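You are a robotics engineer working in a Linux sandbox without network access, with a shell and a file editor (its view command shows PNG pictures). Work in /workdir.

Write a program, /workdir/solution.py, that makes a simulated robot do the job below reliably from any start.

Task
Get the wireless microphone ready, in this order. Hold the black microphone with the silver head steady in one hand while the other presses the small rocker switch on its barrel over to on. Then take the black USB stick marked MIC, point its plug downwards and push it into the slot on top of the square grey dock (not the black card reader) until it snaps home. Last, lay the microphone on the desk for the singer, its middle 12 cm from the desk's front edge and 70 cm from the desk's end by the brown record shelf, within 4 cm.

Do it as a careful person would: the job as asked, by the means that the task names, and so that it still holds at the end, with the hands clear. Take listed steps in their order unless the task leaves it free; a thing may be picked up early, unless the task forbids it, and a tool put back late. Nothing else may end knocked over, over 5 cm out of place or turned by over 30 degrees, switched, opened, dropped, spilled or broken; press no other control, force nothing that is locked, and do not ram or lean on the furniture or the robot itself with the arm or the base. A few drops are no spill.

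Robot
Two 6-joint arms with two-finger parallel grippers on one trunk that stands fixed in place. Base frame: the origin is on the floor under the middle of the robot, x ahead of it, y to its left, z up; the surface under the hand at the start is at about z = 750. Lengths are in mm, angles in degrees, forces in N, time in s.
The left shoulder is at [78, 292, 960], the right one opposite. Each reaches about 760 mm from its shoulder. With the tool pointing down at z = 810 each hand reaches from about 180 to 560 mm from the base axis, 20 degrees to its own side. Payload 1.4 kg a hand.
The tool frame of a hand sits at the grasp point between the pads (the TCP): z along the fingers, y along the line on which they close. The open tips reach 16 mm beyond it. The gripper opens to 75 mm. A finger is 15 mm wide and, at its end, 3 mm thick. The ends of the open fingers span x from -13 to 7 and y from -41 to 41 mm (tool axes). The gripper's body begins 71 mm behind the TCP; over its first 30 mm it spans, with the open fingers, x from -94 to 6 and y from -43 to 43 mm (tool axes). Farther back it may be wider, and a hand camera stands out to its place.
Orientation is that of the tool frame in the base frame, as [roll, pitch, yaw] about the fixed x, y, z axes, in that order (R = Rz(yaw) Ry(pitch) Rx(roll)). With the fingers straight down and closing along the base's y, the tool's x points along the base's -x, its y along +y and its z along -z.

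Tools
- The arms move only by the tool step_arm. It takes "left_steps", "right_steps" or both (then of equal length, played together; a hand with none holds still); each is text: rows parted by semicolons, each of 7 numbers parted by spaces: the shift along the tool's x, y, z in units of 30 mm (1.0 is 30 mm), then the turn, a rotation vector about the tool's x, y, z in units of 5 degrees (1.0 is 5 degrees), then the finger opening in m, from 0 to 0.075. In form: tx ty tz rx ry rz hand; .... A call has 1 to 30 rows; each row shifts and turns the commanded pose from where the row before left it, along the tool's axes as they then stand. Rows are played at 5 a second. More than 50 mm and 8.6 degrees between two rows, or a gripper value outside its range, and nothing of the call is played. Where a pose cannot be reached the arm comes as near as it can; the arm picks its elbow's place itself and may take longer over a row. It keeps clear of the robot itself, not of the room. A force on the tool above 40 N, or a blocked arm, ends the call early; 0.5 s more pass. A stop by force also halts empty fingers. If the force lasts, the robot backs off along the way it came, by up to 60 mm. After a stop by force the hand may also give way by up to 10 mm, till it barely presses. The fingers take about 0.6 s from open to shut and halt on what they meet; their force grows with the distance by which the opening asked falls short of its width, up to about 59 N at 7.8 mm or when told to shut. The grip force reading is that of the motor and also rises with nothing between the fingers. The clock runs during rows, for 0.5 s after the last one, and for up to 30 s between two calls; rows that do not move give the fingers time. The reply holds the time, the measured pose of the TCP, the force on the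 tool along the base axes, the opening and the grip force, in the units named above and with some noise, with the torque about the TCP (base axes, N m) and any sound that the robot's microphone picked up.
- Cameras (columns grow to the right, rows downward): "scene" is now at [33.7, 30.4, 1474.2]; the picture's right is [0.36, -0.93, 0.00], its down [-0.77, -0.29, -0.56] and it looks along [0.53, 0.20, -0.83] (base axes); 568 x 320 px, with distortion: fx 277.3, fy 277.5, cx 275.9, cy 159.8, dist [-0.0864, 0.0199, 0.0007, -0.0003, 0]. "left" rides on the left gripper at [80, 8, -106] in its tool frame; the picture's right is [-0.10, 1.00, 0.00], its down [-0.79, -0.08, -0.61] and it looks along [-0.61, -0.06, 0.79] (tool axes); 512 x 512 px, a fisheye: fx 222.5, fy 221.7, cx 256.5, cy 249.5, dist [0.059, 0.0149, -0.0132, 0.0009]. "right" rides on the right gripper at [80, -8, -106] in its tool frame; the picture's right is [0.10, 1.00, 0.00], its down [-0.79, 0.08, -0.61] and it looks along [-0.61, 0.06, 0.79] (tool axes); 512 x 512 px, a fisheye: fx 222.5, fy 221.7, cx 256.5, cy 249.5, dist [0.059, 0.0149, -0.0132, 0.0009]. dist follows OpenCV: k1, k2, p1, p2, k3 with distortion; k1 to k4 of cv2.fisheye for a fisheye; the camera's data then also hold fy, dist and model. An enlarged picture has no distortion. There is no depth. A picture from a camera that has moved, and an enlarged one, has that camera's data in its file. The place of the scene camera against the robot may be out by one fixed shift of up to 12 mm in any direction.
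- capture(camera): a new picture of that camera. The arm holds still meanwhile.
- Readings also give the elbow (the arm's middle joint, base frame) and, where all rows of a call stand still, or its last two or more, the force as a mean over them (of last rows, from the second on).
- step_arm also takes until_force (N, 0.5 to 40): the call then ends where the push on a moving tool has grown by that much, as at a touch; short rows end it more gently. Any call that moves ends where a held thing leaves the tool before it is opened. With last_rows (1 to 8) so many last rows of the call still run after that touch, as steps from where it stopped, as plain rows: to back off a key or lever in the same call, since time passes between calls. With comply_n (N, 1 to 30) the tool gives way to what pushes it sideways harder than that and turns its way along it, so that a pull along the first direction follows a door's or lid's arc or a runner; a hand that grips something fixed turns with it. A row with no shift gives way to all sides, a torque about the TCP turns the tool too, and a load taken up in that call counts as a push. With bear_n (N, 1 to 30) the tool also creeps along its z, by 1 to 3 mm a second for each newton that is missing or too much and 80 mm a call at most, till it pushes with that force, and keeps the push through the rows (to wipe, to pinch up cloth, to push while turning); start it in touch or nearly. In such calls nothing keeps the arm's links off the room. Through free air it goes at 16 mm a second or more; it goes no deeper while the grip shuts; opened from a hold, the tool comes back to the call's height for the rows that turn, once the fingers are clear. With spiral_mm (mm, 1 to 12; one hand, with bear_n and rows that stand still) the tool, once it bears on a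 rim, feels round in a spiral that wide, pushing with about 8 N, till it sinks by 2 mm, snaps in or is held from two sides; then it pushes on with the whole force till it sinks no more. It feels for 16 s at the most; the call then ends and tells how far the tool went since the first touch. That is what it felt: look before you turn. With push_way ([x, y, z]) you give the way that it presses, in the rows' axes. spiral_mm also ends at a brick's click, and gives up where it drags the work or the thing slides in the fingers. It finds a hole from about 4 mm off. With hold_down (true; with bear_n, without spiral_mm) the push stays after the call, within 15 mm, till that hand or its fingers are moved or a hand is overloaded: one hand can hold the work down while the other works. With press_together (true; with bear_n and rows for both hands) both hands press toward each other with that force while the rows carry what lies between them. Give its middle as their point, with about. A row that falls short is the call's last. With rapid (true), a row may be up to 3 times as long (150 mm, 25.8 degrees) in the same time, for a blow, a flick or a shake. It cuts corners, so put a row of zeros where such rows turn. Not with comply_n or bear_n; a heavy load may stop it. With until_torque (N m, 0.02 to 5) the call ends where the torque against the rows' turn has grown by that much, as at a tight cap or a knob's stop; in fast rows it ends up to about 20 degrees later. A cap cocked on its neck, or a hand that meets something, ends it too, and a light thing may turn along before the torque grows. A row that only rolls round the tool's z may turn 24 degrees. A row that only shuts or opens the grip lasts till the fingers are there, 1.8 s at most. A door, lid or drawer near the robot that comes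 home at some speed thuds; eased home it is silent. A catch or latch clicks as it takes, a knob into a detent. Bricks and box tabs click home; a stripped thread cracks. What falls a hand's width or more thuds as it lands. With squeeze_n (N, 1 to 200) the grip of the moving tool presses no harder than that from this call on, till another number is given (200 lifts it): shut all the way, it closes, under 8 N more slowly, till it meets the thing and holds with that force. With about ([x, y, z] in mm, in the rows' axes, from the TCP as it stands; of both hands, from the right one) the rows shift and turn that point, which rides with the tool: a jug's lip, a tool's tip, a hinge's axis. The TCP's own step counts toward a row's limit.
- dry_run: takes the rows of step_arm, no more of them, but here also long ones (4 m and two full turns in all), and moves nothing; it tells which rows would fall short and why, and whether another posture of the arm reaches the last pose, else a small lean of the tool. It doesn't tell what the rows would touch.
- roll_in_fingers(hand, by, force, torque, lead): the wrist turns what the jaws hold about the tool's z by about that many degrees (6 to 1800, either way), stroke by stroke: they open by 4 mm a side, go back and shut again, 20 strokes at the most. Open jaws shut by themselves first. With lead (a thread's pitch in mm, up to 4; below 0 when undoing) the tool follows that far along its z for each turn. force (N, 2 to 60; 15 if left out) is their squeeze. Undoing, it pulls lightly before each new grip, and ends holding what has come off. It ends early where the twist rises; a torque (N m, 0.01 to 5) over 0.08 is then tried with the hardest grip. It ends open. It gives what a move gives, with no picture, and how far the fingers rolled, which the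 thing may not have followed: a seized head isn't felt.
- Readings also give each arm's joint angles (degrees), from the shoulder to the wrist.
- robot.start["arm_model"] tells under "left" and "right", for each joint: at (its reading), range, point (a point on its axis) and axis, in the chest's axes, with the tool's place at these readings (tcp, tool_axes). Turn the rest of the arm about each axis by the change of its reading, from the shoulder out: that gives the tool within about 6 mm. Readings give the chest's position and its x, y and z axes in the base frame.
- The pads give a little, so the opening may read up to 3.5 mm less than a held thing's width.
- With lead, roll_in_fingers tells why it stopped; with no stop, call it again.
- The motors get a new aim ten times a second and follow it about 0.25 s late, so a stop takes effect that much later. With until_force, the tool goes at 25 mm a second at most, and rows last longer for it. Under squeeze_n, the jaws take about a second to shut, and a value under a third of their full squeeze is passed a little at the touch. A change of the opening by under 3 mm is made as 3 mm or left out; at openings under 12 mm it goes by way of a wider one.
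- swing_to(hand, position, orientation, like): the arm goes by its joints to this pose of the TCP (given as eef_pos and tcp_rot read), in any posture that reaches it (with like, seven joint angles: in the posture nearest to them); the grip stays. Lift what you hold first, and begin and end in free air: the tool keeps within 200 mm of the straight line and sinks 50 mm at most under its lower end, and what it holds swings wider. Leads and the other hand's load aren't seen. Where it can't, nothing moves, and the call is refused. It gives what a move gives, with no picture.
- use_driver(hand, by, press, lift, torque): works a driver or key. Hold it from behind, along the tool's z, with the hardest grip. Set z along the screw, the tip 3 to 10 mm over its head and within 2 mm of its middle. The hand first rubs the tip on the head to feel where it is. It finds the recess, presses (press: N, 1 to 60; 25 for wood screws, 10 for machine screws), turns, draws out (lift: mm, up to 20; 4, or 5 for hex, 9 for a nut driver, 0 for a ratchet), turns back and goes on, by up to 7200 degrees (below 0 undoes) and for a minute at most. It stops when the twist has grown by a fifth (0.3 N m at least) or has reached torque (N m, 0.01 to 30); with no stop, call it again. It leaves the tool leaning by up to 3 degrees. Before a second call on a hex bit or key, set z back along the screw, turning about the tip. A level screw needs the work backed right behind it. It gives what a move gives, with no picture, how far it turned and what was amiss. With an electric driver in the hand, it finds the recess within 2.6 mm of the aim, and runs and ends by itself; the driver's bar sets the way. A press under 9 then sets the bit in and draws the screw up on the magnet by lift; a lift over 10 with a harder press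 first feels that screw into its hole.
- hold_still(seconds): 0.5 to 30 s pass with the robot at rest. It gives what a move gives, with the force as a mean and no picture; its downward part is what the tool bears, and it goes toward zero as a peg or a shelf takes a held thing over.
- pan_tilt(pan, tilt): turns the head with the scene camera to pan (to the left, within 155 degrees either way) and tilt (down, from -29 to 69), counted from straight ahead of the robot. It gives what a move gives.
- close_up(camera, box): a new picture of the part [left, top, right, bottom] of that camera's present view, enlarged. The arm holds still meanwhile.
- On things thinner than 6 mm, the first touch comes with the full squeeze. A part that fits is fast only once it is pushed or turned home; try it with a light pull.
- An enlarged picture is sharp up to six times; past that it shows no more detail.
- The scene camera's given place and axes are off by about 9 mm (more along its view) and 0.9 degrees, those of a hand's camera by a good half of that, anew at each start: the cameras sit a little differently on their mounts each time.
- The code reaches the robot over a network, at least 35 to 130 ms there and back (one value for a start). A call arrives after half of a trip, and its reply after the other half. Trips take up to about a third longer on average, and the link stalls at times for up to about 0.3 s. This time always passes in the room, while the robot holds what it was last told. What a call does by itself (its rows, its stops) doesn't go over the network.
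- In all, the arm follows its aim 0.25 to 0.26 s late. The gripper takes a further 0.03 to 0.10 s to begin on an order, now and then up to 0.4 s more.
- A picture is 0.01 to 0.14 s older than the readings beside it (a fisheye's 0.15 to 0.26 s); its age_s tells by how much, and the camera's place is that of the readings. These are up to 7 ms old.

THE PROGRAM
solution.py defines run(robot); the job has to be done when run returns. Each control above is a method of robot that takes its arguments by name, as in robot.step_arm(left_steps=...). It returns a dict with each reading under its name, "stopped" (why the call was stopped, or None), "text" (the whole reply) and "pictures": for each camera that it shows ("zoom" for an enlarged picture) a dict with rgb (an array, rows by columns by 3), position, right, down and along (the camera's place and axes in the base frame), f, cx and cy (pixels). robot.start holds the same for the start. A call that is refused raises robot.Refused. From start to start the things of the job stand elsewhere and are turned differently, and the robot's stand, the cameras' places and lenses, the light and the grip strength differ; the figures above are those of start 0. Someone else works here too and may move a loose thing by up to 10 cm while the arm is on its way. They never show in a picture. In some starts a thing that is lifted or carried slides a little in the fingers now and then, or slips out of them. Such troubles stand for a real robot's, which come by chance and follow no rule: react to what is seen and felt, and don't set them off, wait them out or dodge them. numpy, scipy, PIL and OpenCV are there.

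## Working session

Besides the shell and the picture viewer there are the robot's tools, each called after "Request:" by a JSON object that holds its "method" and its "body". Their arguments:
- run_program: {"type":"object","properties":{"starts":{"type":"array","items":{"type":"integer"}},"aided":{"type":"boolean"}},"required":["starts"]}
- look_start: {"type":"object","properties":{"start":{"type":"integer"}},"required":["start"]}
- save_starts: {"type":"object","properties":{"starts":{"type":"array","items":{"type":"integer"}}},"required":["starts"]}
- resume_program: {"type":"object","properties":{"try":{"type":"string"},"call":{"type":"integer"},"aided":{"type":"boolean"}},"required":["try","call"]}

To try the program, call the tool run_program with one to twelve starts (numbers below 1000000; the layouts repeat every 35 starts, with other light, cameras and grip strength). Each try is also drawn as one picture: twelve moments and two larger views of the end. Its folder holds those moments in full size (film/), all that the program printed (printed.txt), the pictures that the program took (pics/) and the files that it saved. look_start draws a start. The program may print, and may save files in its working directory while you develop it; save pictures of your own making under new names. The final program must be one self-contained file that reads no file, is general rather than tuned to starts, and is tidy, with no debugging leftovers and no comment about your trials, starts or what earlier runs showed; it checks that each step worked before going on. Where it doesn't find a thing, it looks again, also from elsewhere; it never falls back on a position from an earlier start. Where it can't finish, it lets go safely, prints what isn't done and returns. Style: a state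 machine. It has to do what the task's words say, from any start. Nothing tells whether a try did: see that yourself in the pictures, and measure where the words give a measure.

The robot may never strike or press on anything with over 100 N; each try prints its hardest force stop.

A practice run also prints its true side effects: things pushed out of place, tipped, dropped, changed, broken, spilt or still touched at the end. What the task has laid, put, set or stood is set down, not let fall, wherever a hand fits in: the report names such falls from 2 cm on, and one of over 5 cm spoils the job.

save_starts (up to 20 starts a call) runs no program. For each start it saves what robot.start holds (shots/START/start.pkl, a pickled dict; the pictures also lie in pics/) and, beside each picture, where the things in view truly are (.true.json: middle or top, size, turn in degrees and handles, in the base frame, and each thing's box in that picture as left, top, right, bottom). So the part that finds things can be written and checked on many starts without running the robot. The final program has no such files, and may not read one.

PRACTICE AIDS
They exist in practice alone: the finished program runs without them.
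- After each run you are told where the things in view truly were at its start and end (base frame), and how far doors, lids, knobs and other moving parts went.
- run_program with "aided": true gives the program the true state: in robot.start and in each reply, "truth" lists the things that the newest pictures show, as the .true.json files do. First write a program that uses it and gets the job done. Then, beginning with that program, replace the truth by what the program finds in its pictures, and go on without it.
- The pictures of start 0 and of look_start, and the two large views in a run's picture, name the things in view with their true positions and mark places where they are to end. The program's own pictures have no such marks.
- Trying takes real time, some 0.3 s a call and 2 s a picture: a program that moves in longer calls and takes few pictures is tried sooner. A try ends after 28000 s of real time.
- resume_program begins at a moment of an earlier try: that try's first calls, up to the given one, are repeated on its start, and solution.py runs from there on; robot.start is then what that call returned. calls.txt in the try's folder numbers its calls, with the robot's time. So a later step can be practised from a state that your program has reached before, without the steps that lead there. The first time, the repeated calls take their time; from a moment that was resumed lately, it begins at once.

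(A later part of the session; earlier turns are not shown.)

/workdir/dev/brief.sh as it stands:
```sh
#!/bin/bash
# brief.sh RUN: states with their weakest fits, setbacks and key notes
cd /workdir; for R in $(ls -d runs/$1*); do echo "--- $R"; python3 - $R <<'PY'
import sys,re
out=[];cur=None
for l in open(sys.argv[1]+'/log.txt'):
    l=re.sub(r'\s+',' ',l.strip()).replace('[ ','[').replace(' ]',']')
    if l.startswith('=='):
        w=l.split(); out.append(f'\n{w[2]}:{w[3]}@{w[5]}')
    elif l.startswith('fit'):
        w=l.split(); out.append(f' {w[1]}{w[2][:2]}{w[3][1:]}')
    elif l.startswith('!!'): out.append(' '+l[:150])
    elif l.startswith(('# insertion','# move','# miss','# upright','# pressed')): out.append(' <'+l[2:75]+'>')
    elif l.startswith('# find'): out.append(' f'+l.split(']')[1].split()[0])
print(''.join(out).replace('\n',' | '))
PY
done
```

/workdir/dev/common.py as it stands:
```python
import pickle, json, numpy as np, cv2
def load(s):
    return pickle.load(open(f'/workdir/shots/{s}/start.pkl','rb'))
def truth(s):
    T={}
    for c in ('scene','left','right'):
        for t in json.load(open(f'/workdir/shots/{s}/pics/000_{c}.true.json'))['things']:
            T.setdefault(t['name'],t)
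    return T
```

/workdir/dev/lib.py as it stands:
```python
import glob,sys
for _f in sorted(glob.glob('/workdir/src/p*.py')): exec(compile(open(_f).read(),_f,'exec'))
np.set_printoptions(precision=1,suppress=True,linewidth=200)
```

Request:
{"method": "run_program", "body": {"starts": [21,22,23,24,25,26,27], "aided": true}}

```text
start 21: the program ran to its end; ended at 593 s after 413 calls; force stops 0; side effects: none; picture: runs/064_start21/film.png
truly, at the start (base frame, mm): wireless microphone middle [487.0, 137.0, 772.0], turned -135.0 degrees; microphone switch middle [481.0, 159.0, 787.0], turned to -10.0 degrees (shut -10.0, open 10.0); usb dock middle [531.0, -66.0, 764.0], turned -152.0 degrees; pitch wheel middle [347.0, -368.0, 790.0], turned to -0.0 degrees (shut -40.0, open 40.0); octave down button middle [390.0, -409.0, 807.0], slid to -0.0 (shut 0.0, open 2.0); modulation wheel middle [326.0, -389.0, 790.0], turned to -0.0 degrees (shut 0.0, open 80.0); octave up button middle [369.0, -431.0, 807.0], slid to -0.0 (shut 0.0, open 2.0); volume slider middle [303.0, -412.0, 813.0], slid to 22.0 (shut 0.0, open 44.0); midi keyboard power switch middle [347.0, -454.0, 808.0], turned to 10.0 degrees (shut -10.0, open 10.0); usb stick middle [526.0, -316.0, 754.0], turned -73.0 degrees; usb stick middle [510.0, -204.0, 754.0], turned -65.0 degrees; usb stick middle [546.0, -270.0, 754.0], turned -35.0 degrees; first octave c key middle [287.0, -442.0, 799.0], turned to -0.0 degrees (shut 0.0, open 3.0); usb stick middle [550.0, -224.0, 754.0], turned -57.0 degrees; first octave c sharp key middle [302.0, -473.0, 804.0], turned to -0.0 degrees (shut 0.0, open 3.0); first octave d key middle [270.0, -462.0, 799.0], turned to -0.0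 degrees (shut 0.0, open 3.0)
truly, at the end (base frame, mm): wireless microphone middle [327.0, -62.0, 772.0], turned -136.0 degrees; microphone switch middle [322.0, -39.0, 787.0], turned to 10.0 degrees (shut -10.0, open 10.0); usb dock middle [524.0, -71.0, 764.0], turned -148.0 degrees; first octave f sharp key middle [253.0, -524.0, 804.0], turned to -0.0 degrees (shut 0.0, open 3.0); first octave g sharp key middle [234.0, -544.0, 804.0], turned to -0.0 degrees (shut 0.0, open 3.0); first octave f key middle [236.0, -493.0, 799.0], turned to -0.0 degrees (shut 0.0, open 3.0); first octave g key middle [220.0, -512.0, 799.0], turned to -0.0 degrees (shut 0.0, open 3.0); first octave d sharp key middle [282.0, -494.0, 804.0], turned to -0.0 degrees (shut 0.0, open 3.0); first octave e key middle [251.0, -480.0, 799.0], turned to -0.0 degrees (shut 0.0, open 3.0); first octave a key middle [202.0, -531.0, 799.0], turned to -0.0 degrees (shut 0.0, open 3.0); first octave a sharp key middle [215.0, -564.0, 804.0], turned to -0.0 degrees (shut 0.0, open 3.0); first octave d key middle [270.0, -462.0, 799.0], turned to -0.0 degrees (shut 0.0, open 3.0); first octave c sharp key middle [302.0, -473.0, 804.0], turned to -0.0 degrees (shut 0.0, open 3.0); first octave b key middle [183.0, -548.0, 799.0], turned to -0.0 degrees (shut 0.0, open 3.0); first octave c key middle [287.0, -442.0, 799.0], turned to -0.0 degrees (shut 0.0, open 3.0); second octave c key middle [171.0, -563.0, 799.0], turned to -0.0 degrees (shut 0.0, open 3.0)
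truly, parts that move: microphone switch turns from -10 (shut) to 10 (open) degrees: -10 at the start, -10 to 10 on the way, 10 at the end; pitch wheel turns from -40 (shut) to 40 (open) degrees: -0 at the start, -0 to -0 on the way, -0 at the end; octave down button slides from 0 (shut) to 2 (open) mm: -0 at the start, -0 to -0 on the way, -0 at the end; modulation wheel turns from 0 (shut) to 80 (open) degrees: -0 at the start, -0 to -0 on the way, -0 at the end; octave up button slides from 0 (shut) to 2 (open) mm: -0 at the start, -0 to -0 on the way, -0 at the end; volume slider slides from 0 (shut) to 44 (open) mm: 22 at the start, 22 to 22 on the way, 22 at the end; midi keyboard power switch turns from -10 (shut) to 10 (open) degrees: 10 at the start, 10 to 10 on the way, 10 at the end; first octave c key turns from 0 (shut) to 3 (open) degrees: -0 at the start, -0 to -0 on the way, -0 at the end
withdraw_plug: the plug does not go into the slot
done: switch the microphone on
done: plug the MIC stick into the dock
done: lay the microphone at the singer's place

start 22: the program ran to its end; ended at 477 s after 199 calls; force stops 0; side effects: none; picture: runs/064_start22/film.png
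truly, at the start (base frame, mm): wireless microphone middle [487.0, 137.0, 772.0], turned -135.0 degrees; microphone switch middle [481.0, 159.0, 787.0], turned to -10.0 degrees (shut -10.0, open 10.0); usb dock middle [530.0, -35.0, 766.0], turned 159.0 degrees; pitch wheel middle [347.0, -368.0, 790.0], turned to -0.0 degrees (shut -40.0, open 40.0); octave down button middle [390.0, -409.0, 807.0], slid to -0.0 (shut 0.0, open 2.0); modulation wheel middle [326.0, -389.0, 790.0], turned to -0.0 degrees (shut 0.0, open 80.0); octave up button middle [369.0, -431.0, 807.0], slid to -0.0 (shut 0.0, open 2.0); volume slider middle [303.0, -412.0, 813.0], slid to 22.0 (shut 0.0, open 44.0); midi keyboard power switch middle [347.0, -454.0, 808.0], turned to 10.0 degrees (shut -10.0, open 10.0); usb stick middle [526.0, -316.0, 754.0], turned -73.0 degrees; usb stick middle [510.0, -204.0, 754.0], turned -65.0 degrees; first octave c key middle [287.0, -442.0, 799.0], turned to -0.0 degrees (shut 0.0, open 3.0); usb stick middle [546.0, -270.0, 754.0], turned -35.0 degrees; first octave c sharp key middle [302.0, -473.0, 804.0], turned to -0.0 degrees (shut 0.0, open 3.0); usb stick middle [550.0, -224.0, 754.0], turned -57.0 degrees; first octave d key middle [270.0, -462.0, 799.0], turned to -0.0 degrees (shut 0.0, open 3.0)
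truly, at the end (base frame, mm): wireless microphone middle [455.0, 105.0, 772.0], turned -142.0 degrees; usb dock middle [531.0, -36.0, 766.0], turned 157.0 degrees; first octave f sharp key middle [253.0, -524.0, 804.0], turned to -0.0 degrees (shut 0.0, open 3.0); first octave g sharp key middle [234.0, -544.0, 804.0], turned to -0.0 degrees (shut 0.0, open 3.0); first octave g key middle [220.0, -512.0, 799.0], turned to -0.0 degrees (shut 0.0, open 3.0); first octave f key middle [236.0, -493.0, 799.0], turned to -0.0 degrees (shut 0.0, open 3.0); first octave d sharp key middle [282.0, -494.0, 804.0], turned to -0.0 degrees (shut 0.0, open 3.0); first octave e key middle [251.0, -480.0, 799.0], turned to -0.0 degrees (shut 0.0, open 3.0); first octave a key middle [202.0, -531.0, 799.0], turned to -0.0 degrees (shut 0.0, open 3.0); first octave a sharp key middle [215.0, -564.0, 804.0], turned to -0.0 degrees (shut 0.0, open 3.0); first octave b key middle [183.0, -548.0, 799.0], turned to -0.0 degrees (shut 0.0, open 3.0); first octave d key middle [270.0, -462.0, 799.0], turned to -0.0 degrees (shut 0.0, open 3.0); first octave c sharp key middle [302.0, -473.0, 804.0], turned to -0.0 degrees (shut 0.0, open 3.0); second octave c key middle [171.0, -563.0, 799.0], turned to -0.0 degrees (shut 0.0, open 3.0); second octave c sharp key middle [186.0, -594.0, 804.0], turned to -0.0 degrees (shut 0.0, open 3.0); first octave c key middle [287.0, -442.0, 799.0], turned to -0.0 degrees (shut 0.0, open 3.0)
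truly, parts that move: microphone switch turns from -10 (shut) to 10 (open) degrees: -10 at the start, -10 to 10 on the way, 10 at the end; pitch wheel turns from -40 (shut) to 40 (open) degrees: -0 at the start, -0 to -0 on the way, -0 at the end; octave down button slides from 0 (shut) to 2 (open) mm: -0 at the start, -0 to -0 on the way, -0 at the end; modulation wheel turns from 0 (shut) to 80 (open) degrees: -0 at the start, -0 to -0 on the way, -0 at the end; octave up button slides from 0 (shut) to 2 (open) mm: -0 at the start, -0 to -0 on the way, -0 at the end; volume slider slides from 0 (shut) to 44 (open) mm: 22 at the start, 22 to 22 on the way, 22 at the end; midi keyboard power switch turns from -10 (shut) to 10 (open) degrees: 10 at the start, 10 to 10 on the way, 10 at the end; first octave c key turns from 0 (shut) to 3 (open) degrees: -0 at the start, -0 to -0 on the way, -0 at the end
offer_mic: a move fell short: stopped in row 8 (left hand): the held thing left the tool; the commanded pose is now the measured one
take_stick: the left hand does not see the MIC stick where it should be
take_stick: the left hand does not see the MIC stick where it should be
take_stick: neither hand reaches the MIC stick
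take_stick: the left hand does not see the MIC stick where it should be
take_stick: the left hand does not see the MIC stick where it should be
done: switch the microphone on
NOT done: plug the MIC stick into the dock
NOT done: lay the microphone at the singer's place

start 23: the program ran to its end; ended at 442 s after 247 calls; force stops 0; side effects: none; picture: runs/064_start23/film.png
truly, at the start (base frame, mm): wireless microphone middle [557.0, 66.0, 772.0], turned -135.0 degrees; microphone switch middle [552.0, 89.0, 787.0], turned to -10.0 degrees (shut -10.0, open 10.0); usb dock middle [609.0, -98.0, 767.0], turned 170.0 degrees; desk front top [173.0, -385.0, 750.0], turned -135.0 degrees; pitch wheel middle [417.0, -438.0, 790.0], turned to -0.0 degrees (shut -40.0, open 40.0); modulation wheel middle [396.0, -460.0, 790.0], turned to -0.0 degrees (shut 0.0, open 80.0); volume slider middle [374.0, -482.0, 813.0], slid to 22.0 (shut 0.0, open 44.0); octave down button middle [461.0, -480.0, 807.0], slid to -0.0 (shut 0.0, open 2.0); octave up button middle [440.0, -502.0, 807.0], slid to -0.0 (shut 0.0, open 2.0); usb stick middle [580.0, -275.0, 754.0], turned -65.0 degrees; first octave c key middle [358.0, -513.0, 799.0], turned to -0.0 degrees (shut 0.0, open 3.0); midi keyboard power switch middle [418.0, -525.0, 808.0], turned to 10.0 degrees (shut -10.0, open 10.0); usb stick middle [597.0, -386.0, 754.0], turned -73.0 degrees; first octave d key middle [341.0, -532.0, 799.0], turned to -0.0 degrees (shut 0.0, open 3.0); first octave c sharp key middle [373.0, -544.0, 804.0], turned to -0.0 degrees (shut 0.0, open 3.0); usb stick middle [620.0, -295.0, 754.0], turned -57.0 degrees
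truly, at the end (base frame, mm): wireless microphone middle [386.0, -128.0, 772.0], turned -137.0 degrees; microphone switch middle [381.0, -105.0, 787.0], turned to 10.0 degrees (shut -10.0, open 10.0); usb dock middle [606.0, -106.0, 766.0], turned 168.0 degrees; desk front top [173.0, -385.0, 750.0], turned -135.0 degrees; first octave f key middle [307.0, -563.0, 799.0], turned to -0.0 degrees (shut 0.0, open 3.0); first octave g key middle [291.0, -583.0, 799.0], turned to -0.0 degrees (shut 0.0, open 3.0); first octave e key middle [322.0, -550.0, 799.0], turned to -0.0 degrees (shut 0.0, open 3.0); first octave a key middle [273.0, -601.0, 799.0], turned to -0.0 degrees (shut 0.0, open 3.0); first octave d key middle [341.0, -532.0, 799.0], turned to -0.0 degrees (shut 0.0, open 3.0); first octave b key middle [254.0, -619.0, 799.0], turned to -0.0 degrees (shut 0.0, open 3.0); first octave f sharp key middle [324.0, -595.0, 804.0], turned to -0.0 degrees (shut 0.0, open 3.0); first octave g sharp key middle [305.0, -615.0, 804.0], turned to -0.0 degrees (shut 0.0, open 3.0); volume slider middle [374.0, -482.0, 813.0], slid to 22.0 (shut 0.0, open 44.0); second octave c key middle [242.0, -634.0, 799.0], turned to -0.0 degrees (shut 0.0, open 3.0); first octave c key middle [358.0, -513.0, 799.0], turned to -0.0 degrees (shut 0.0, open 3.0); first octave d sharp key middle [353.0, -564.0, 804.0], turned to -0.0 degrees (shut 0.0, open 3.0)
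truly, parts that move: microphone switch turns from -10 (shut) to 10 (open) degrees: -10 at the start, -10 to 10 on the way, 10 at the end; pitch wheel turns from -40 (shut) to 40 (open) degrees: -0 at the start, -0 to -0 on the way, -0 at the end; modulation wheel turns from 0 (shut) to 80 (open) degrees: -0 at the start, -0 to -0 on the way, -0 at the end; volume slider slides from 0 (shut) to 44 (open) mm: 22 at the start, 22 to 22 on the way, 22 at the end; octave down button slides from 0 (shut) to 2 (open) mm: -0 at the start, -0 to -0 on the way, -0 at the end; octave up button slides from 0 (shut) to 2 (open) mm: -0 at the start, -0 to -0 on the way, -0 at the end; first octave c key turns from 0 (shut) to 3 (open) degrees: -0 at the start, -0 to -0 on the way, -0 at the end; midi keyboard power switch turns from -10 (shut) to 10 (open) degrees: 10 at the start, 10 to 10 on the way, 10 at the end
done: switch the microphone on
done: plug the MIC stick into the dock
done: lay the microphone at the singer's place

start 24: the program ran to its end; ended at 383 s after 208 calls; force stops 0; side effects: none; picture: runs/064_start24/film.png
truly, at the start (base frame, mm): wireless microphone middle [522.0, 101.0, 772.0], turned -135.0 degrees; usb dock middle [578.0, -81.0, 764.0], turned -47.0 degrees; microphone receiver middle [410.0, -14.0, 754.0], turned -135.0 degrees; pitch wheel middle [382.0, -403.0, 790.0], turned to -0.0 degrees (shut -40.0, open 40.0); modulation wheel middle [361.0, -425.0, 790.0], turned to -0.0 degrees (shut 0.0, open 80.0); volume slider middle [338.0, -447.0, 813.0], slid to 22.0 (shut 0.0, open 44.0); usb stick middle [545.0, -240.0, 754.0], turned -65.0 degrees; octave down button middle [425.0, -445.0, 807.0],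 slid to -0.0 (shut 0.0, open 2.0); first octave c key middle [322.0, -477.0, 799.0], turned to -0.0 degrees (shut 0.0, open 3.0); reader cord middle [605.0, -31.0, 769.0]
truly, at the end (base frame, mm): wireless microphone middle [377.0, -71.0, 772.0], turned -136.0 degrees; microphone switch middle [372.0, -49.0, 787.0], turned to 10.0 degrees (shut -10.0, open 10.0); usb dock middle [576.0, -78.0, 764.0], turned -48.0 degrees; first octave f key middle [272.0, -528.0, 799.0], turned to -0.0 degrees (shut 0.0, open 3.0); first octave g key middle [255.0, -547.0, 799.0], turned to -0.0 degrees (shut 0.0, open 3.0); first octave e key middle [286.0, -515.0, 799.0], turned to -0.0 degrees (shut 0.0, open 3.0); first octave a key middle [237.0, -566.0, 799.0], turned to -0.0 degrees (shut 0.0, open 3.0); first octave f sharp key middle [289.0, -559.0, 804.0], turned to -0.0 degrees (shut 0.0, open 3.0); first octave g sharp key middle [270.0, -579.0, 804.0], turned to -0.0 degrees (shut 0.0, open 3.0); first octave d key middle [305.0, -497.0, 799.0], turned to -0.0 degrees (shut 0.0, open 3.0); first octave d sharp key middle [318.0, -529.0, 804.0], turned to -0.0 degrees (shut 0.0, open 3.0); first octave b key middle [219.0, -584.0, 799.0], turned to -0.0 degrees (shut 0.0, open 3.0); first octave a sharp key middle [251.0, -599.0, 804.0], turned to -0.0 degrees (shut 0.0, open 3.0); volume slider middle [338.0, -447.0, 813.0], slid to 22.0 (shut 0.0, open 44.0); first octave c key middle [322.0, -477.0, 799.0], turned to -0.0 degrees (shut 0.0, open 3.0); first octave c sharp key middle [338.0, -508.0, 804.0], turned to -0.0 degrees (shut 0.0, open 3.0)
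truly, parts that move: pitch wheel turns from -40 (shut) to 40 (open) degrees: -0 at the start, -0 to -0 on the way, -0 at the end; modulation wheel turns from 0 (shut) to 80 (open) degrees: -0 at the start, -0 to -0 on the way, -0 at the end; volume slider slides from 0 (shut) to 44 (open) mm: 22 at the start, 22 to 22 on the way, 22 at the end; octave down button slides from 0 (shut) to 2 (open) mm: -0 at the start, -0 to -0 on the way, -0 at the end; first octave c key turns from 0 (shut) to 3 (open) degrees: -0 at the start, -0 to -0 on the way, -0 at the end; first octave f key turns from 0 (shut) to 3 (open) degrees: -0 at the start, -0 to -0 on the way, -0 at the end; first octave g key turns from 0 (shut) to 3 (open) degrees: -0 at the start, -0 to -0 on the way, -0 at the end; first octave e key turns from 0 (shut) to 3 (open) degrees: -0 at the start, -0 to -0 on the way, -0 at the end
done: switch the microphone on
done: plug the MIC stick into the dock
done: lay the microphone at the singer's place

start 25: the program ran to its end; ended at 899 s after 485 calls; force stops 1, the hardest at 50 N; side effects: none; picture: runs/064_start25/film.png
truly, at the start (base frame, mm): wireless microphone middle [522.0, 101.0, 772.0], turned -135.0 degrees; microphone switch middle [516.0, 124.0, 787.0], turned to -10.0 degrees (shut -10.0, open 10.0); usb dock middle [559.0, -120.0, 764.0], turned -33.0 degrees; pitch wheel middle [382.0, -403.0, 790.0], turned to -0.0 degrees (shut -40.0, open 40.0); modulation wheel middle [361.0, -425.0, 790.0], turned to -0.0 degrees (shut 0.0, open 80.0); octave down button middle [425.0, -445.0, 807.0], slid to -0.0 (shut 0.0, open 2.0); volume slider middle [338.0, -447.0, 813.0], slid to 22.0 (shut 0.0, open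 44.0); octave up button middle [405.0, -466.0, 807.0], slid to -0.0 (shut 0.0, open 2.0); midi keyboard power switch middle [382.0, -489.0, 808.0], turned to 10.0 degrees (shut -10.0, open 10.0); usb stick middle [545.0, -240.0, 754.0], turned -65.0 degrees; first octave c key middle [322.0, -477.0, 799.0], turned to -0.0 degrees (shut 0.0, open 3.0); usb stick middle [561.0, -351.0, 754.0], turned -73.0 degrees; usb stick middle [582.0, -306.0, 754.0], turned -35.0 degrees; usb stick middle [585.0, -259.0, 754.0], turned -57.0 degrees; first octave c sharp key middle [338.0, -508.0, 804.0], turned to -0.0 degrees (shut 0.0, open 3.0); first octave d key middle [305.0, -497.0, 799.0], turned to -0.0 degrees (shut 0.0, open 3.0)
truly, at the end (base frame, mm): wireless microphone middle [521.0, 98.0, 772.0], turned -134.0 degrees; microphone switch middle [515.0, 121.0, 787.0], turned to 10.0 degrees (shut -10.0, open 10.0); usb dock middle [559.0, -120.0, 764.0], turned -33.0 degrees; first octave f key middle [272.0, -528.0, 799.0], turned to -0.0 degrees (shut 0.0, open 3.0); first octave e key middle [286.0, -515.0, 799.0], turned to -0.0 degrees (shut 0.0, open 3.0); first octave g key middle [255.0, -547.0, 799.0], turned to -0.0 degrees (shut 0.0, open 3.0); first octave d key middle [305.0, -497.0, 799.0], turned to -0.0 degrees (shut 0.0, open 3.0); first octave f sharp key middle [289.0, -559.0, 804.0], turned to -0.0 degrees (shut 0.0, open 3.0); volume slider middle [338.0, -447.0, 813.0], slid to 22.0 (shut 0.0, open 44.0); first octave d sharp key middle [318.0, -529.0, 804.0], turned to -0.0 degrees (shut 0.0, open 3.0); first octave a key middle [237.0, -566.0, 799.0], turned to -0.0 degrees (shut 0.0, open 3.0); first octave g sharp key middle [270.0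, -579.0, 804.0], turned to -0.0 degrees (shut 0.0, open 3.0); first octave c key middle [322.0, -477.0, 799.0], turned to -0.0 degrees (shut 0.0, open 3.0); first octave c sharp key middle [338.0, -508.0, 804.0], turned to -0.0 degrees (shut 0.0, open 3.0); first octave b key middle [219.0, -584.0, 799.0], turned to -0.0 degrees (shut 0.0, open 3.0); first octave a sharp key middle [251.0, -599.0, 804.0], turned to -0.0 degrees (shut 0.0, open 3.0)
truly, parts that move: microphone switch turns from -10 (shut) to 10 (open) degrees: -10 at the start, -10 to 10 on the way, 10 at the end; pitch wheel turns from -40 (shut) to 40 (open) degrees: -0 at the start, -0 to -0 on the way, -0 at the end; modulation wheel turns from 0 (shut) to 80 (open) degrees: -0 at the start, -0 to -0 on the way, -0 at the end; octave down button slides from 0 (shut) to 2 (open) mm: -0 at the start, -0 to -0 on the way, -0 at the end; volume slider slides from 0 (shut) to 44 (open) mm: 22 at the start, 22 to 22 on the way, 22 at the end; octave up button slides from 0 (shut) to 2 (open) mm: -0 at the start, -0 to -0 on the way, -0 at the end; midi keyboard power switch turns from -10 (shut) to 10 (open) degrees: 10 at the start, 10 to 10 on the way, 10 at the end; first octave c key turns from 0 (shut) to 3 (open) degrees: -0 at the start, -0 to -0 on the way, -0 at the end
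hand_over: a move fell short: stopped in row 25 (right hand): the force on the tool passed its limit at 50 N (the readings are from after the stop); the commanded pose is now the measured one
hand_over: the left hand does not see the right fingers where it should be
hand_over: the left hand does not see the right fingers where it should be
hand_over: the left hand does not see the right fingers where it should be
hand_over: the left hand does not see the right fingers where it should be
hand_over: a move fell short: stopped in row 1 (right hand): the held thing left the tool; the commanded pose is now the measured one
done: switch the microphone on
NOT done: plug the MIC stick into the dock
NOT done: lay the microphone at the singer's place

start 26: the program ran to its end; ended at 416 s after 268 calls; force stops 0; side effects: none; picture: runs/064_start26/film.png
truly, at the start (base frame, mm): wireless microphone middle [487.0, 137.0, 772.0], turned -135.0 degrees; microphone switch middle [481.0, 159.0, 787.0], turned to -10.0 degrees (shut -10.0, open 10.0); usb dock middle [545.0, -50.0, 764.0], turned -102.0 degrees; pitch wheel middle [347.0, -368.0, 790.0], turned to -0.0 degrees (shut -40.0, open 40.0); octave down button middle [390.0, -409.0, 807.0], slid to -0.0 (shut 0.0, open 2.0); modulation wheel middle [326.0, -389.0, 790.0], turned to -0.0 degrees (shut 0.0, open 80.0); octave up button middle [369.0, -431.0, 807.0], slid to -0.0 (shut 0.0, open 2.0); volume slider middle [303.0, -412.0, 813.0], slid to 22.0 (shut 0.0, open 44.0); midi keyboard power switch middle [347.0, -454.0, 808.0], turned to 10.0 degrees (shut -10.0, open 10.0); usb stick middle [526.0, -316.0, 754.0], turned -73.0 degrees; usb stick middle [510.0, -204.0, 754.0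], turned -65.0 degrees; first octave c key middle [287.0, -442.0, 799.0], turned to -0.0 degrees (shut 0.0, open 3.0); usb stick middle [546.0, -270.0, 754.0], turned -35.0 degrees; first octave c sharp key middle [302.0, -473.0, 804.0], turned to -0.0 degrees (shut 0.0, open 3.0); usb stick middle [550.0, -224.0, 754.0], turned -57.0 degrees; first octave d key middle [270.0, -462.0, 799.0], turned to -0.0 degrees (shut 0.0, open 3.0)
truly, at the end (base frame, mm): wireless microphone middle [338.0, -40.0, 772.0], turned -135.0 degrees; microphone switch middle [333.0, -17.0, 787.0], turned to 10.0 degrees (shut -10.0, open 10.0); usb dock middle [545.0, -72.0, 764.0], turned -94.0 degrees; first octave f sharp key middle [253.0, -524.0, 804.0], turned to -0.0 degrees (shut 0.0, open 3.0); first octave g sharp key middle [234.0, -544.0, 804.0], turned to -0.0 degrees (shut 0.0, open 3.0); first octave g key middle [220.0, -512.0, 799.0], turned to -0.0 degrees (shut 0.0, open 3.0); first octave f key middle [236.0, -493.0, 799.0], turned to -0.0 degrees (shut 0.0, open 3.0); first octave a sharp key middle [215.0, -564.0, 804.0], turned to -0.0 degrees (shut 0.0, open 3.0); first octave a key middle [202.0, -531.0, 799.0], turned to -0.0 degrees (shut 0.0, open 3.0); first octave d sharp key middle [282.0, -494.0, 804.0], turned to -0.0 degrees (shut 0.0, open 3.0); first octave e key middle [251.0, -480.0, 799.0], turned to -0.0 degrees (shut 0.0, open 3.0); first octave b key middle [183.0, -548.0, 799.0], turned to -0.0 degrees (shut 0.0, open 3.0); first octave d key middle [270.0, -462.0, 799.0], turned to -0.0 degrees (shut 0.0, open 3.0); second octave c key middle [171.0, -563.0, 799.0], turned to -0.0 degrees (shut 0.0, open 3.0); first octave c sharp key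 middle [302.0, -473.0, 804.0], turned to -0.0 degrees (shut 0.0, open 3.0); second octave c sharp key middle [186.0, -594.0, 804.0], turned to -0.0 degrees (shut 0.0, open 3.0)
truly, parts that move: microphone switch turns from -10 (shut) to 10 (open) degrees: -10 at the start, -10 to 10 on the way, 10 at the end; pitch wheel turns from -40 (shut) to 40 (open) degrees: -0 at the start, -0 to -0 on the way, -0 at the end; octave down button slides from 0 (shut) to 2 (open) mm: -0 at the start, -0 to -0 on the way, -0 at the end; modulation wheel turns from 0 (shut) to 80 (open) degrees: -0 at the start, -0 to -0 on the way, -0 at the end; octave up button slides from 0 (shut) to 2 (open) mm: -0 at the start, -0 to -0 on the way, -0 at the end; volume slider slides from 0 (shut) to 44 (open) mm: 22 at the start, 22 to 22 on the way, 22 at the end; midi keyboard power switch turns from -10 (shut) to 10 (open) degrees: 10 at the start, 10 to 10 on the way, 10 at the end; first octave c key turns from 0 (shut) to 3 (open) degrees: -0 at the start, -0 to -0 on the way, -0 at the end
done: switch the microphone on
done: plug the MIC stick into the dock
done: lay the microphone at the singer's place

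start 27: the program ran to its end; ended at 395 s after 236 calls; force stops 0; side effects: none; picture: runs/064_start27/film.png
truly, at the start (base frame, mm): wireless microphone middle [487.0, 137.0, 772.0], turned -135.0 degrees; microphone switch middle [481.0, 159.0, 787.0], turned to -10.0 degrees (shut -10.0, open 10.0); usb dock middle [523.0, -71.0, 764.0], turned -141.0 degrees; pitch wheel middle [347.0, -368.0, 790.0], turned to -0.0 degrees (shut -40.0, open 40.0); octave down button middle [390.0, -409.0, 807.0], slid to -0.0 (shut 0.0, open 2.0); modulation wheel middle [326.0, -389.0, 790.0], turned to -0.0 degrees (shut 0.0, open 80.0); octave up button middle [369.0, -431.0, 807.0], slid to -0.0 (shut 0.0, open 2.0); volume slider middle [303.0, -412.0, 813.0], slid to 22.0 (shut 0.0, open 44.0); usb stick middle [526.0, -316.0, 754.0], turned -73.0 degrees; midi keyboard power switch middle [347.0, -454.0, 808.0], turned to 10.0 degrees (shut -10.0, open 10.0); usb stick middle [510.0, -204.0, 754.0], turned -65.0 degrees; usb stick middle [546.0, -270.0, 754.0], turned -35.0 degrees; first octave c key middle [287.0, -442.0, 799.0], turned to -0.0 degrees (shut 0.0, open 3.0); usb stick middle [550.0, -224.0, 754.0], turned -57.0 degrees; first octave c sharp key middle [302.0, -473.0, 804.0], turned to -0.0 degrees (shut 0.0, open 3.0); first octave d key middle [270.0, -462.0, 799.0], turned to -0.0 degrees (shut 0.0, open 3.0)
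truly, at the end (base frame, mm): wireless microphone middle [344.0, -39.0, 772.0], turned -136.0 degrees; microphone switch middle [339.0, -17.0, 787.0], turned to 10.0 degrees (shut -10.0, open 10.0); usb dock middle [523.0, -74.0, 764.0], turned -138.0 degrees; first octave f sharp key middle [253.0, -524.0, 804.0], turned to -0.0 degrees (shut 0.0, open 3.0); first octave d sharp key middle [282.0, -494.0, 804.0], turned to -0.0 degrees (shut 0.0, open 3.0); first octave f key middle [236.0, -493.0, 799.0], turned to -0.0 degrees (shut 0.0, open 3.0); first octave e key middle [251.0, -480.0, 799.0], turned to -0.0 degrees (shut 0.0, open 3.0); first octave g sharp key middle [234.0, -544.0, 804.0], turned to -0.0 degrees (shut 0.0, open 3.0); first octave g key middle [220.0, -512.0, 799.0], turned to -0.0 degrees (shut 0.0, open 3.0); first octave d key middle [270.0, -462.0, 799.0], turned to -0.0 degrees (shut 0.0, open 3.0); first octave c sharp key middle [302.0, -473.0, 804.0], turned to -0.0 degrees (shut 0.0, open 3.0); first octave a key middle [202.0, -531.0, 799.0], turned to -0.0 degrees (shut 0.0, open 3.0); first octave a sharp key middle [215.0, -564.0, 804.0], turned to -0.0 degrees (shut 0.0, open 3.0); volume slider middle [303.0, -412.0, 813.0], slid to 22.0 (shut 0.0, open 44.0); first octave c key middle [287.0, -442.0, 799.0], turned to -0.0 degrees (shut 0.0, open 3.0); first octave b key middle [183.0, -548.0, 799.0], turned to -0.0 degrees (shut 0.0, open 3.0)
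truly, parts that move: microphone switch turns from -10 (shut) to 10 (open) degrees: -10 at the start, -10 to 10 on the way, 10 at the end; pitch wheel turns from -40 (shut) to 40 (open) degrees: -0 at the start, -0 to -0 on the way, -0 at the end; octave down button slides from 0 (shut) to 2 (open) mm: -0 at the start, -0 to -0 on the way, -0 at the end; modulation wheel turns from 0 (shut) to 80 (open) degrees: -0 at the start, -0 to -0 on the way, -0 at the end; octave up button slides from 0 (shut) to 2 (open) mm: -0 at the start, -0 to -0 on the way, -0 at the end; volume slider slides from 0 (shut) to 44 (open) mm: 22 at the start, 22 to 22 on the way, 22 at the end; midi keyboard power switch turns from -10 (shut) to 10 (open) degrees: 10 at the start, 10 to 10 on the way, 10 at the end; first octave c key turns from 0 (shut) to 3 (open) degrees: -0 at the start, -0 to -0 on the way, -0 at the end
done: switch the microphone on
done: plug the MIC stick into the dock
done: lay the microphone at the singer's place
```

```bash
cd /workdir; dev/brief.sh 064_start22; dev/brief.sh 064_start25 | cut -c1-1500; dev/brief.sh 064_start21; grep -nE "^(==|!!|#|   T)" runs/064_start22/log.txt | grep -v "# mic grips" | cut -c1-150 | sed -n '/offer_mic/,$p' | head -70
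```

```text
--- runs/064_start22
 | 0:clear_hands@0 | 1:survey@3 f0.9 f0.98 f0.49 f0.73 f0.0 f0.61 f0.53 f0.0 f0.0 f0.54 | 2:gauge_cameras@16 0ot.00 1ot.00 | 3:take_mic@24 2mi.98 3mi.81 | 4:offer_mic@36 !! offer_mic: a move fell short: stopped in row 8 (left hand): the held thing left the tool; the commanded pose is now the measured one | 5:recover@37 | 6:survey@40 f0.91 f0.98 f0.69 f0.73 f0.61 f0.77 f0.71 f0.75 f0.71 f0.0 f0.72 | 7:gauge_cameras@54 | 8:take_mic@54 4mi.98 5mi.76 | 9:offer_mic@67 6mi.87 7mi.84 8of.85 9on.49 | 10:press_switch@75 10mi.89 11of.92 12on.41 13mi.84 14of.90 15on.36 <pressed (1.6, 1.3) true [399.0, 8.0, 802.0] tilt 81 roll -3 yaw -74 sw [3> 16mi.89 17of.58 18on.90 | 11:return_mic@94 | 12:survey@105 f0.87 f0.99 f0.75 f0.76 f0.61 f0.76 f0.72 f0.0 f0.0 f0.56 f0.0 | 13:take_stick@119 <insertion 18.75 0 35 room -190.0> <move stick 7.372595416666327 left (array([-180.3, -22.5, 0.]), array([0. > 19st.52 !! take_stick: the left hand does not see the MIC stick where it should be | 14:recover@122 | 15:survey@125 f0.85 f0.99 f0.75 f0.77 f0.61 f0.75 f0.72 f0.0 f0.0 f0.57 f0.0 | 16:take_stick@139 <insertion 18.75 0 35 room -190.0> <move stick 7.331702098697301 left (array([-180.3, -22.5, 0.]), array([0. > 20st.45 !! take_stick: the left hand does not see the MIC stick where it should be | 17:recover@142 | 18:survey@145 f0.87 f0.99 f0.74 f0.74 f0.61 f0.75 f0.72 f0.67 f0.0 f0.58 f0.0 | 19:take_stick@159 <insertion 18.75 0 35 room -190.0> !! take_stick: neither hand reaches the MIC stick | 20:recover@159 | 21:survey@159 f0.91 f0.99 f0.73 f0.6 f0.78 f0.77 f0.71 f0.66 f0.56 f0.0 f0.65 | 22:take_stick@173 <insertion 18.75 0 35 room -190.0> <move stick 7.392047926754293 left (array([-180.3, -22.5, 0.]), array([0. > 21st.50 !! take_stick: the left hand does not see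 the MIC stick where it should be | 23:recover@176 | 24:survey@179 f0.91 f0.99 f0.74 f0.77 f0.6 f0.75 f0.73 f0.0 f0.0 f0.56 f0.0 | 25:take_stick@193 <insertion 18.75 0 35 room -190.0> <move stick 7.493601981142392 left (array([-180.3, -22.5, 0.]), array([0. > 22st.49 !! take_stick: the left hand does not see the MIC stick where it should be | 26:give_up@196
--- runs/064_start25
 | 0:clear_hands@0 | 1:survey@4 f0.85 f0.94 f0.93 | 2:gauge_cameras@10 0ot.99 1ot.00 | 3:take_mic@18 2mi.95 3mi.93 | 4:offer_mic@30 4mi.83 5mi.87 6of.84 7on.52 | 5:press_switch@38 8mi.85 9of.83 10on.61 11mi.86 12of.76 13on.40 <pressed (2.0, 1.9) true [405.0, -3.0, 815.0] tilt 79 roll 4 yaw -71 sw [3> 14mi.88 15of.63 16on.81 | 6:return_mic@58 | 7:survey@71 f0.92 f0.92 f0.93 | 8:take_stick@77 <insertion 17.5 180 40 room 2.870507037520605> <move stick 14.948026601024441 left (array([-32.3, 12. , 0.]), array([0. ,> 17st.91 18st.95 | 9:survey@98 f0.93 f0.93 f0.94 | 10:take_stick@104 <insertion 17.5 180 40 room 17.037051183537738> 19st.94 20st.93 | 11:hand_over@115 21st.61 22st.97 !! hand_over: a move fell short: stopped in row 25 (right hand): the force on the tool passed its limit at 50 N (the readings are from after the stop) | 12:recover@120 | 13:survey@142 f0.92 f0.92 f0.0 f0.93 | 14:take_stick@149 <insertion 17.5 180 40 room 3.4733045411831576> <move stick 16.833355174744288 left (array([-37.2, 27.5, 0.]), array([0. ,> 23st.86 24st.81 | 15:survey@170 f0.91 f0.92 f0.95 | 16:take_stick@176 <insertion 17.5 180 40 room 18.238602894122348> 25st.93 26st.89 | 17:hand_over@188 27st.94 28ot.45 !! hand_over: the left hand does not see the right fingers where it should be | 18:recover@197 | 19:survey@213 f0.92 f0.92 f0.95 | 20:take_stick@219 <insertion 17.5 180 40 room 12.294196985948266> 29st.93 30st.90 | 21:hand_over@232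 31st.95 32ot.43 !! hand_over: the left hand does not see the rig
--- runs/064_start21
 | 0:clear_hands@0 | 1:survey@3 f0.91 f0.93 f0.59 f0.71 f0.6 f0.0 f0.91 | 2:gauge_cameras@13 0ot.00 1ot.00 | 3:take_mic@21 2mi.97 3mi.91 | 4:offer_mic@34 4mi.93 5mi.93 6of.78 7on.52 | 5:press_switch@42 8mi.91 9of.68 10on.46 11mi.89 12of.68 13on.40 <pressed (2.5, 2.4) true [381.0, 45.0, 814.0] tilt 77 roll 3 yaw -71 sw [3> 14mi.92 15of.76 16on.48 | 6:press_switch@62 17mi.92 18of.70 19on.43 20mi.92 21of.64 22on.36 <pressed (1.6, 1.3) true [380.0, 45.0, 813.0] tilt 78 roll 3 yaw -71 sw [3> 23mi.93 24of.53 25on.84 | 7:return_mic@84 | 8:survey@96 f0.92 f0.94 f0.91 | 9:take_stick@102 <insertion 20.0 -90 30 room 29.165872647420176> 26st.96 27st.95 | 10:hand_over@114 28st.97 29ot.77 30ot.68 31ot.73 32ot.73 33ot.26 34ot.63 35ot.59 | 11:aim_stick@137 36st.73 37do.98 38do.68 39st.83 | 12:enter_slot@147 40st.84 41do.87 42do.87 43do.85 44do.86 45do.86 46do.87 47do.87 48do.87 49do.86 | 13:withdraw_plug@177 50do.89 | 14:enter_slot@180 51st.83 52do.87 53do.86 54do.86 55do.86 56do.86 57do.86 58do.86 59do.85 60do.86 | 15:withdraw_plug@210 61do.90 | 16:enter_slot@213 62st.73 63do.77 64do.76 65do.76 66do.76 67do.77 68do.79 69do.78 70do.78 | 17:withdraw_plug@239 71do.80 | 18:enter_slot@242 72st.79 73do.82 74do.77 75do.77 76do.77 77do.76 78do.79 79do.79 80do.78 81do.78 | 19:withdraw_plug@271 82do.81 | 20:enter_slot@274 83st.85 84do.88 85do.86 86do.86 87do.87 88do.87 89do.87 90do.86 91do.86 92do.86 | 21:withdraw_plug@303 93do.89 | 22:enter_slot@306 94st.78 95do.87 96do.87 97do.86 98do.85 99do.86 100do.86 101do.86 102do.86 103do.85 | 23:withdraw_plug@335 !! withdraw_plug: the plug does not go into the slot | 24:recover@336 | 25:survey@338 f0.94 | 26:aim_stick@342 104st.00 105do.96 106do.70 107st.86 | 27:enter_slot@353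 108st.82 109do.81 110do.78 111do.78 112do.80 | 28:straighten@367 113do.82 <upright [-0.5 -0. -10.5]> | 29:push_home@373 114do.86 | 30:leave_stick@380 | 31:survey@384 f0.91 | 32:check_place@388 <miss [-159.4 -189.5 -0.]> | 33:take_mic@388 115mi.98 116mi.96 | 34:lay_mic@401 | 35:survey@409 f0.94 | 36:check_place@413 <miss [-0.7 6.3 -0.]>
43:== snap 4 offer_mic call 36 t 86.9
44:   T microphone [462, 96, 772] yaw -139.0 tilt 86
46:!! offer_mic: a move fell short: stopped in row 8 (left hand): the held thing left the tool; the commanded pose is now the measured one
47:== snap 5 recover call 37 t 90.2
51:== snap 6 survey call 40 t 98.4
53:# find microphone [479.9 135.3 771.5] 0.91 (array([456. ,  95.5, 771.5]), -75, 0)
54:# find dock [524.1 -34.8 778.6] 0.98 (array([525.7, -36.5, 778.4]), 158, 0)
55:# find MIC stick [833.   -3.9 754.5] 0.69 (array([822.7, -10.1, 759.5]), -128, -90)
56:# find MIC stick [838.  -4. 750.] 0.73 (array([833. ,  -3.9, 754.5]), -124, 180)
57:# find MIC stick [616.  44. 750.] 0.61 (array([610. ,  65.2, 754.5]), 130, 180)
58:# find MIC stick [571.  35. 750.] 0.77 (array([557.4,  26.7, 759.5]), -41, -90)
59:# find MIC stick [604.  74. 750.] 0.71 (array([574.2,  74.1, 754.5]), 47, 180)
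60:# find MIC stick [571.  65. 750.] 0.75 (array([573.1,  74.1, 754.5]), -136, 180)
61:# find MIC stick [838. -34. 750.] 0.71 (array([822.7, -10. , 759.5]), -128, -90)
62:# find MIC stick [565. -52. 750.] 0.0 None
63:# find MIC stick [ 784. -196.  750.] 0.72 (array([ 821.8, -205.4,  759.5]), -132, -90)
64:# goal [322.  -55.4 750. ]
65:== snap 7 gauge_cameras call 54 t 100.6
66:== snap 8 take_mic call 54 t 100.6
75:# touch 2.2
78:# touched [ -7.4   3.3 -10.3] [ 0.8  0.2 -0.7] [-0.3 -0.3 -0.3]
80:   T microphone [466, 94, 809] yaw -116.0 tilt 79
82:== snap 9 offer_mic call 67 t 158.3
83:   T microphone [400, 8, 803] yaw -88.0 tilt 80
91:== snap 10 press_switch call 75 t 172.7
101:# tip [-0.3 -0.1  6.8]
106:# pressed (1.6, 1.3) true [399.0, 8.0, 802.0] tilt 81 roll -3 yaw -74 sw [393.0, 32.0, 815.0] 10.0 | believed [388.4   4.5 809.1] pitch 9 roll -9 
112:== snap 11 return_mic call 94 t 192.6
115:   T microphone [400, 9, 815] yaw -88.0 tilt 81
117:   T microphone [455, 103, 821] yaw -120.0 tilt 79
119:   T microphone [454, 105, 782] yaw -149.0 tilt 87
121:   T microphone [455, 105, 773] yaw -149.0 tilt 87
128:== snap 12 survey call 105 t 221.3
130:# find microphone [446.  105.5 771.5] 0.87 (array([448.7, 104.4, 771.5]), -75, 0)
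131:# find dock [525.7 -36.5 778.4] 0.99 (array([526.1, -36.9, 778.2]), 158, 0)
132:# find MIC stick [557.4  26.7 759.5] 0.75 (array([557.3,  26.3, 759.5]), -41, -90)
133:# find MIC stick [568.  35. 750.] 0.76 (array([557.6,  26.2, 759.5]), -41, -90)
134:# find MIC stick [613.  44. 750.] 0.61 (array([609.9,  64.8, 754.5]), 131, 180)
135:# find MIC stick [571.  65. 750.] 0.76 (array([573.2,  74.1, 754.5]), -136, 180)
136:# find MIC stick [604.  74. 750.] 0.72 (array([574.2,  74.1, 754.5]), 47, 180)
137:# find MIC stick [472.  77. 750.] 0.0 None
138:# find MIC stick [565. -52. 750.] 0.0 None
139:# find MIC stick [445. 182. 750.] 0.56 (array([423.5, 184.1, 759.5]), 101, 90)
140:# find MIC stick [502.  50. 750.] 0.0 None
141:# goal [322.  -55.4 750. ]
142:== snap 13 take_stick call 119 t 223.4
143:# insertion 18.75 0 35 room -190.0
144:# move stick 7.372595416666327 left (array([-180.3,  -22.5,    0. ]), array([0. , 0. , 2.2]))
147:!! take_stick: the left hand does not see the MIC stick where it should be
148:== snap 14 recover call 122 t 265.7
152:== snap 15 survey call 125 t 275.4
154:# find microphone [448.7 104.4 771.5] 0.85 (array([448.9, 104.3, 771.5]), -75, 0)
155:# find dock [526.1 -36.9 778.2] 0.99 (array([526.1, -36.8, 778.2]), 158, 0)
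156:# find MIC stick [557.6  26.2 759.5] 0.75 (array([554.2,  28. , 759.5]), 137, 90)
157:# find MIC stick [571.  35. 750.] 0.77 (array([557.5,  26.5, 759.5]), -41, -90)
158:# find MIC stick [613.  44. 750.] 0.61 (array([609.9,  64.6, 754.5]), 131, 180)
159:# find MIC stick [571.  65. 750.] 0.75 (array([573.4,  73.7, 754.5]), -135, 180)
160:# find MIC stick [604.  74. 750.] 0.72 (array([574.2,  74.2, 754.5]), 47, 180)
161:# find MIC stick [472.  77. 750.] 0.0 None
162:# find MIC stick [565. -52. 750.] 0.0 None
163:# find MIC stick [445. 182. 750.] 0.57 (array([423.6, 184.1, 759.5]), 101, 90)
164:# find MIC stick [502.  50. 750.] 0.0 None
165:# goal [322.  -55.4 750. ]
166:== snap 16 take_stick call 139 t 277.8
167:# insertion 18.75 0 35 room -190.0
168:# move stick 7.331702098697301 left (array([-180.3,  -22.5,    0. ]), array([0. , 0. , 2.3]))
171:!! take_stick: the left hand does not see the MIC stick where it should be
172:== snap 17 recover call 142 t 323.3
176:== snap 18 survey call 145 t 333.1
178:# find microphone [448.9 104.3 771.5] 0.87 (array([448.8, 104.4, 771.5]), -76, 0)
```

```bash
cd /workdir && grep -E "^# find|T rec" runs/064_start22/log.txt | head -12 | cut -c1-120; python3 -c "
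import cv2,glob
f=sorted(glob.glob('runs/064_start22/pics/*scene.png'))
a=cv2.imread(f[1])
cv2.imwrite('dev/v.png',cv2.resize(a,None,fx=2.2,fy=2.2,interpolation=cv2.INTER_CUBIC))"; cat dev/zooms.py; sed -n 1,30p dev/t44.py
```

```text
# find microphone [487. 149. 750.] 0.9 (array([479.9, 135.3, 771.5]), -69, 0)
# find dock [538. -34. 750.] 0.98 (array([524.1, -34.8, 778.6]), 160, 0)
# find MIC stick [ 229. -448.  750.] 0.49 (array([ 221. , -458. ,  754.5]), -131, 180)
# find MIC stick [838.  -4. 750.] 0.73 (array([833. ,  -3.9, 754.5]), -124, 180)
# find MIC stick [469. 212. 750.] 0.0 None
# find MIC stick [613.  44. 750.] 0.61 (array([609.8,  64.6, 754.5]), 131, 180)
# find MIC stick [ 250. -424.  750.] 0.53 (array([ 242.8, -434.9,  754.5]), -131, 180)
# find MIC stick [ 778. -499.  750.] 0.0 None
# find MIC stick [ 316. -505.  750.] 0.0 None
# find MIC stick [ 271. -400.  750.] 0.54 (array([ 248.3, -421.9,  759.5]), 47, 90)
   T receiver [375, 21, 754] yaw -135.0 tilt 90
# find microphone [479.9 135.3 771.5] 0.91 (array([456. ,  95.5, 771.5]), -75, 0)
from t44 import *
from common import truth
import glob,re,os
def centre(v):
    r=v.ray(np.array(v.grey.shape[::-1])/2); return v.eye+r*(DESK-v.eye[2])/r[2]
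def zooms(name,span,runs='*',per=2):
    """first zooms of each run that are centred on the thing, with about that vertical span in mm"""
    out=[]
    for R in sorted(glob.glob(f'/workdir/runs/{runs}_start*')):
        s=int(R.split('start')[1]); T=truth(s%35); n=0
        if name not in T: continue
        for j in sorted(glob.glob(R+'/pics/*_zoom.json')):
            d=json.load(open(j))
            if d['position'][2]<1400: continue
            p=pic(j[:-5]); v=View(p); c=centre(v); mm=v.grey.shape[0]/v.pixels_per_mm(c)
            if np.linalg.norm(v.at_height(c,T[name]['centre'][2])-T[name]['centre'])<55 and span[0]<mm<span[1]:
                out.append((os.path.basename(R),j[:-5],c,T[name])); n+=1
                if n>=per: break
    return out
if __name__=='__main__':
    z=zooms('usb dock',(130,260),per=1); import pickle
    seen={}
    for r in z: seen[r[0].split('start')[1]+'/'+r[0][:2]]=r
    pickle.dump(list(seen.values()),open('dockz.pkl','wb')); print(len(z),[r[0] for r in seen.values()])
from lib import *
import json
def pic(path):
    d=json.load(open(path+'.json')); d=dict(d); d['rgb']=cv2.imread(path+'.png')[:,:,::-1].copy()
    for k in ('position','right','down','along'): d[k]=np.array(d[k],float)
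    return d
if __name__=='__main__':
    R='/workdir/runs/055_start11/pics/'
    w=View(pic(R+'012_scene')); d=Desk(w)
    a=cv2.resize(w.rgb[:,:,::-1],None,fx=1.6,fy=1.6,interpolation=cv2.INTER_CUBIC); b=cv2.imread(R+'015_zoom.png'); b=cv2.resize(b,(int(b.shape[1]*512/b.shape[0]),512))
    cv2.imwrite('v.png',np.hstack([a,b]))
```

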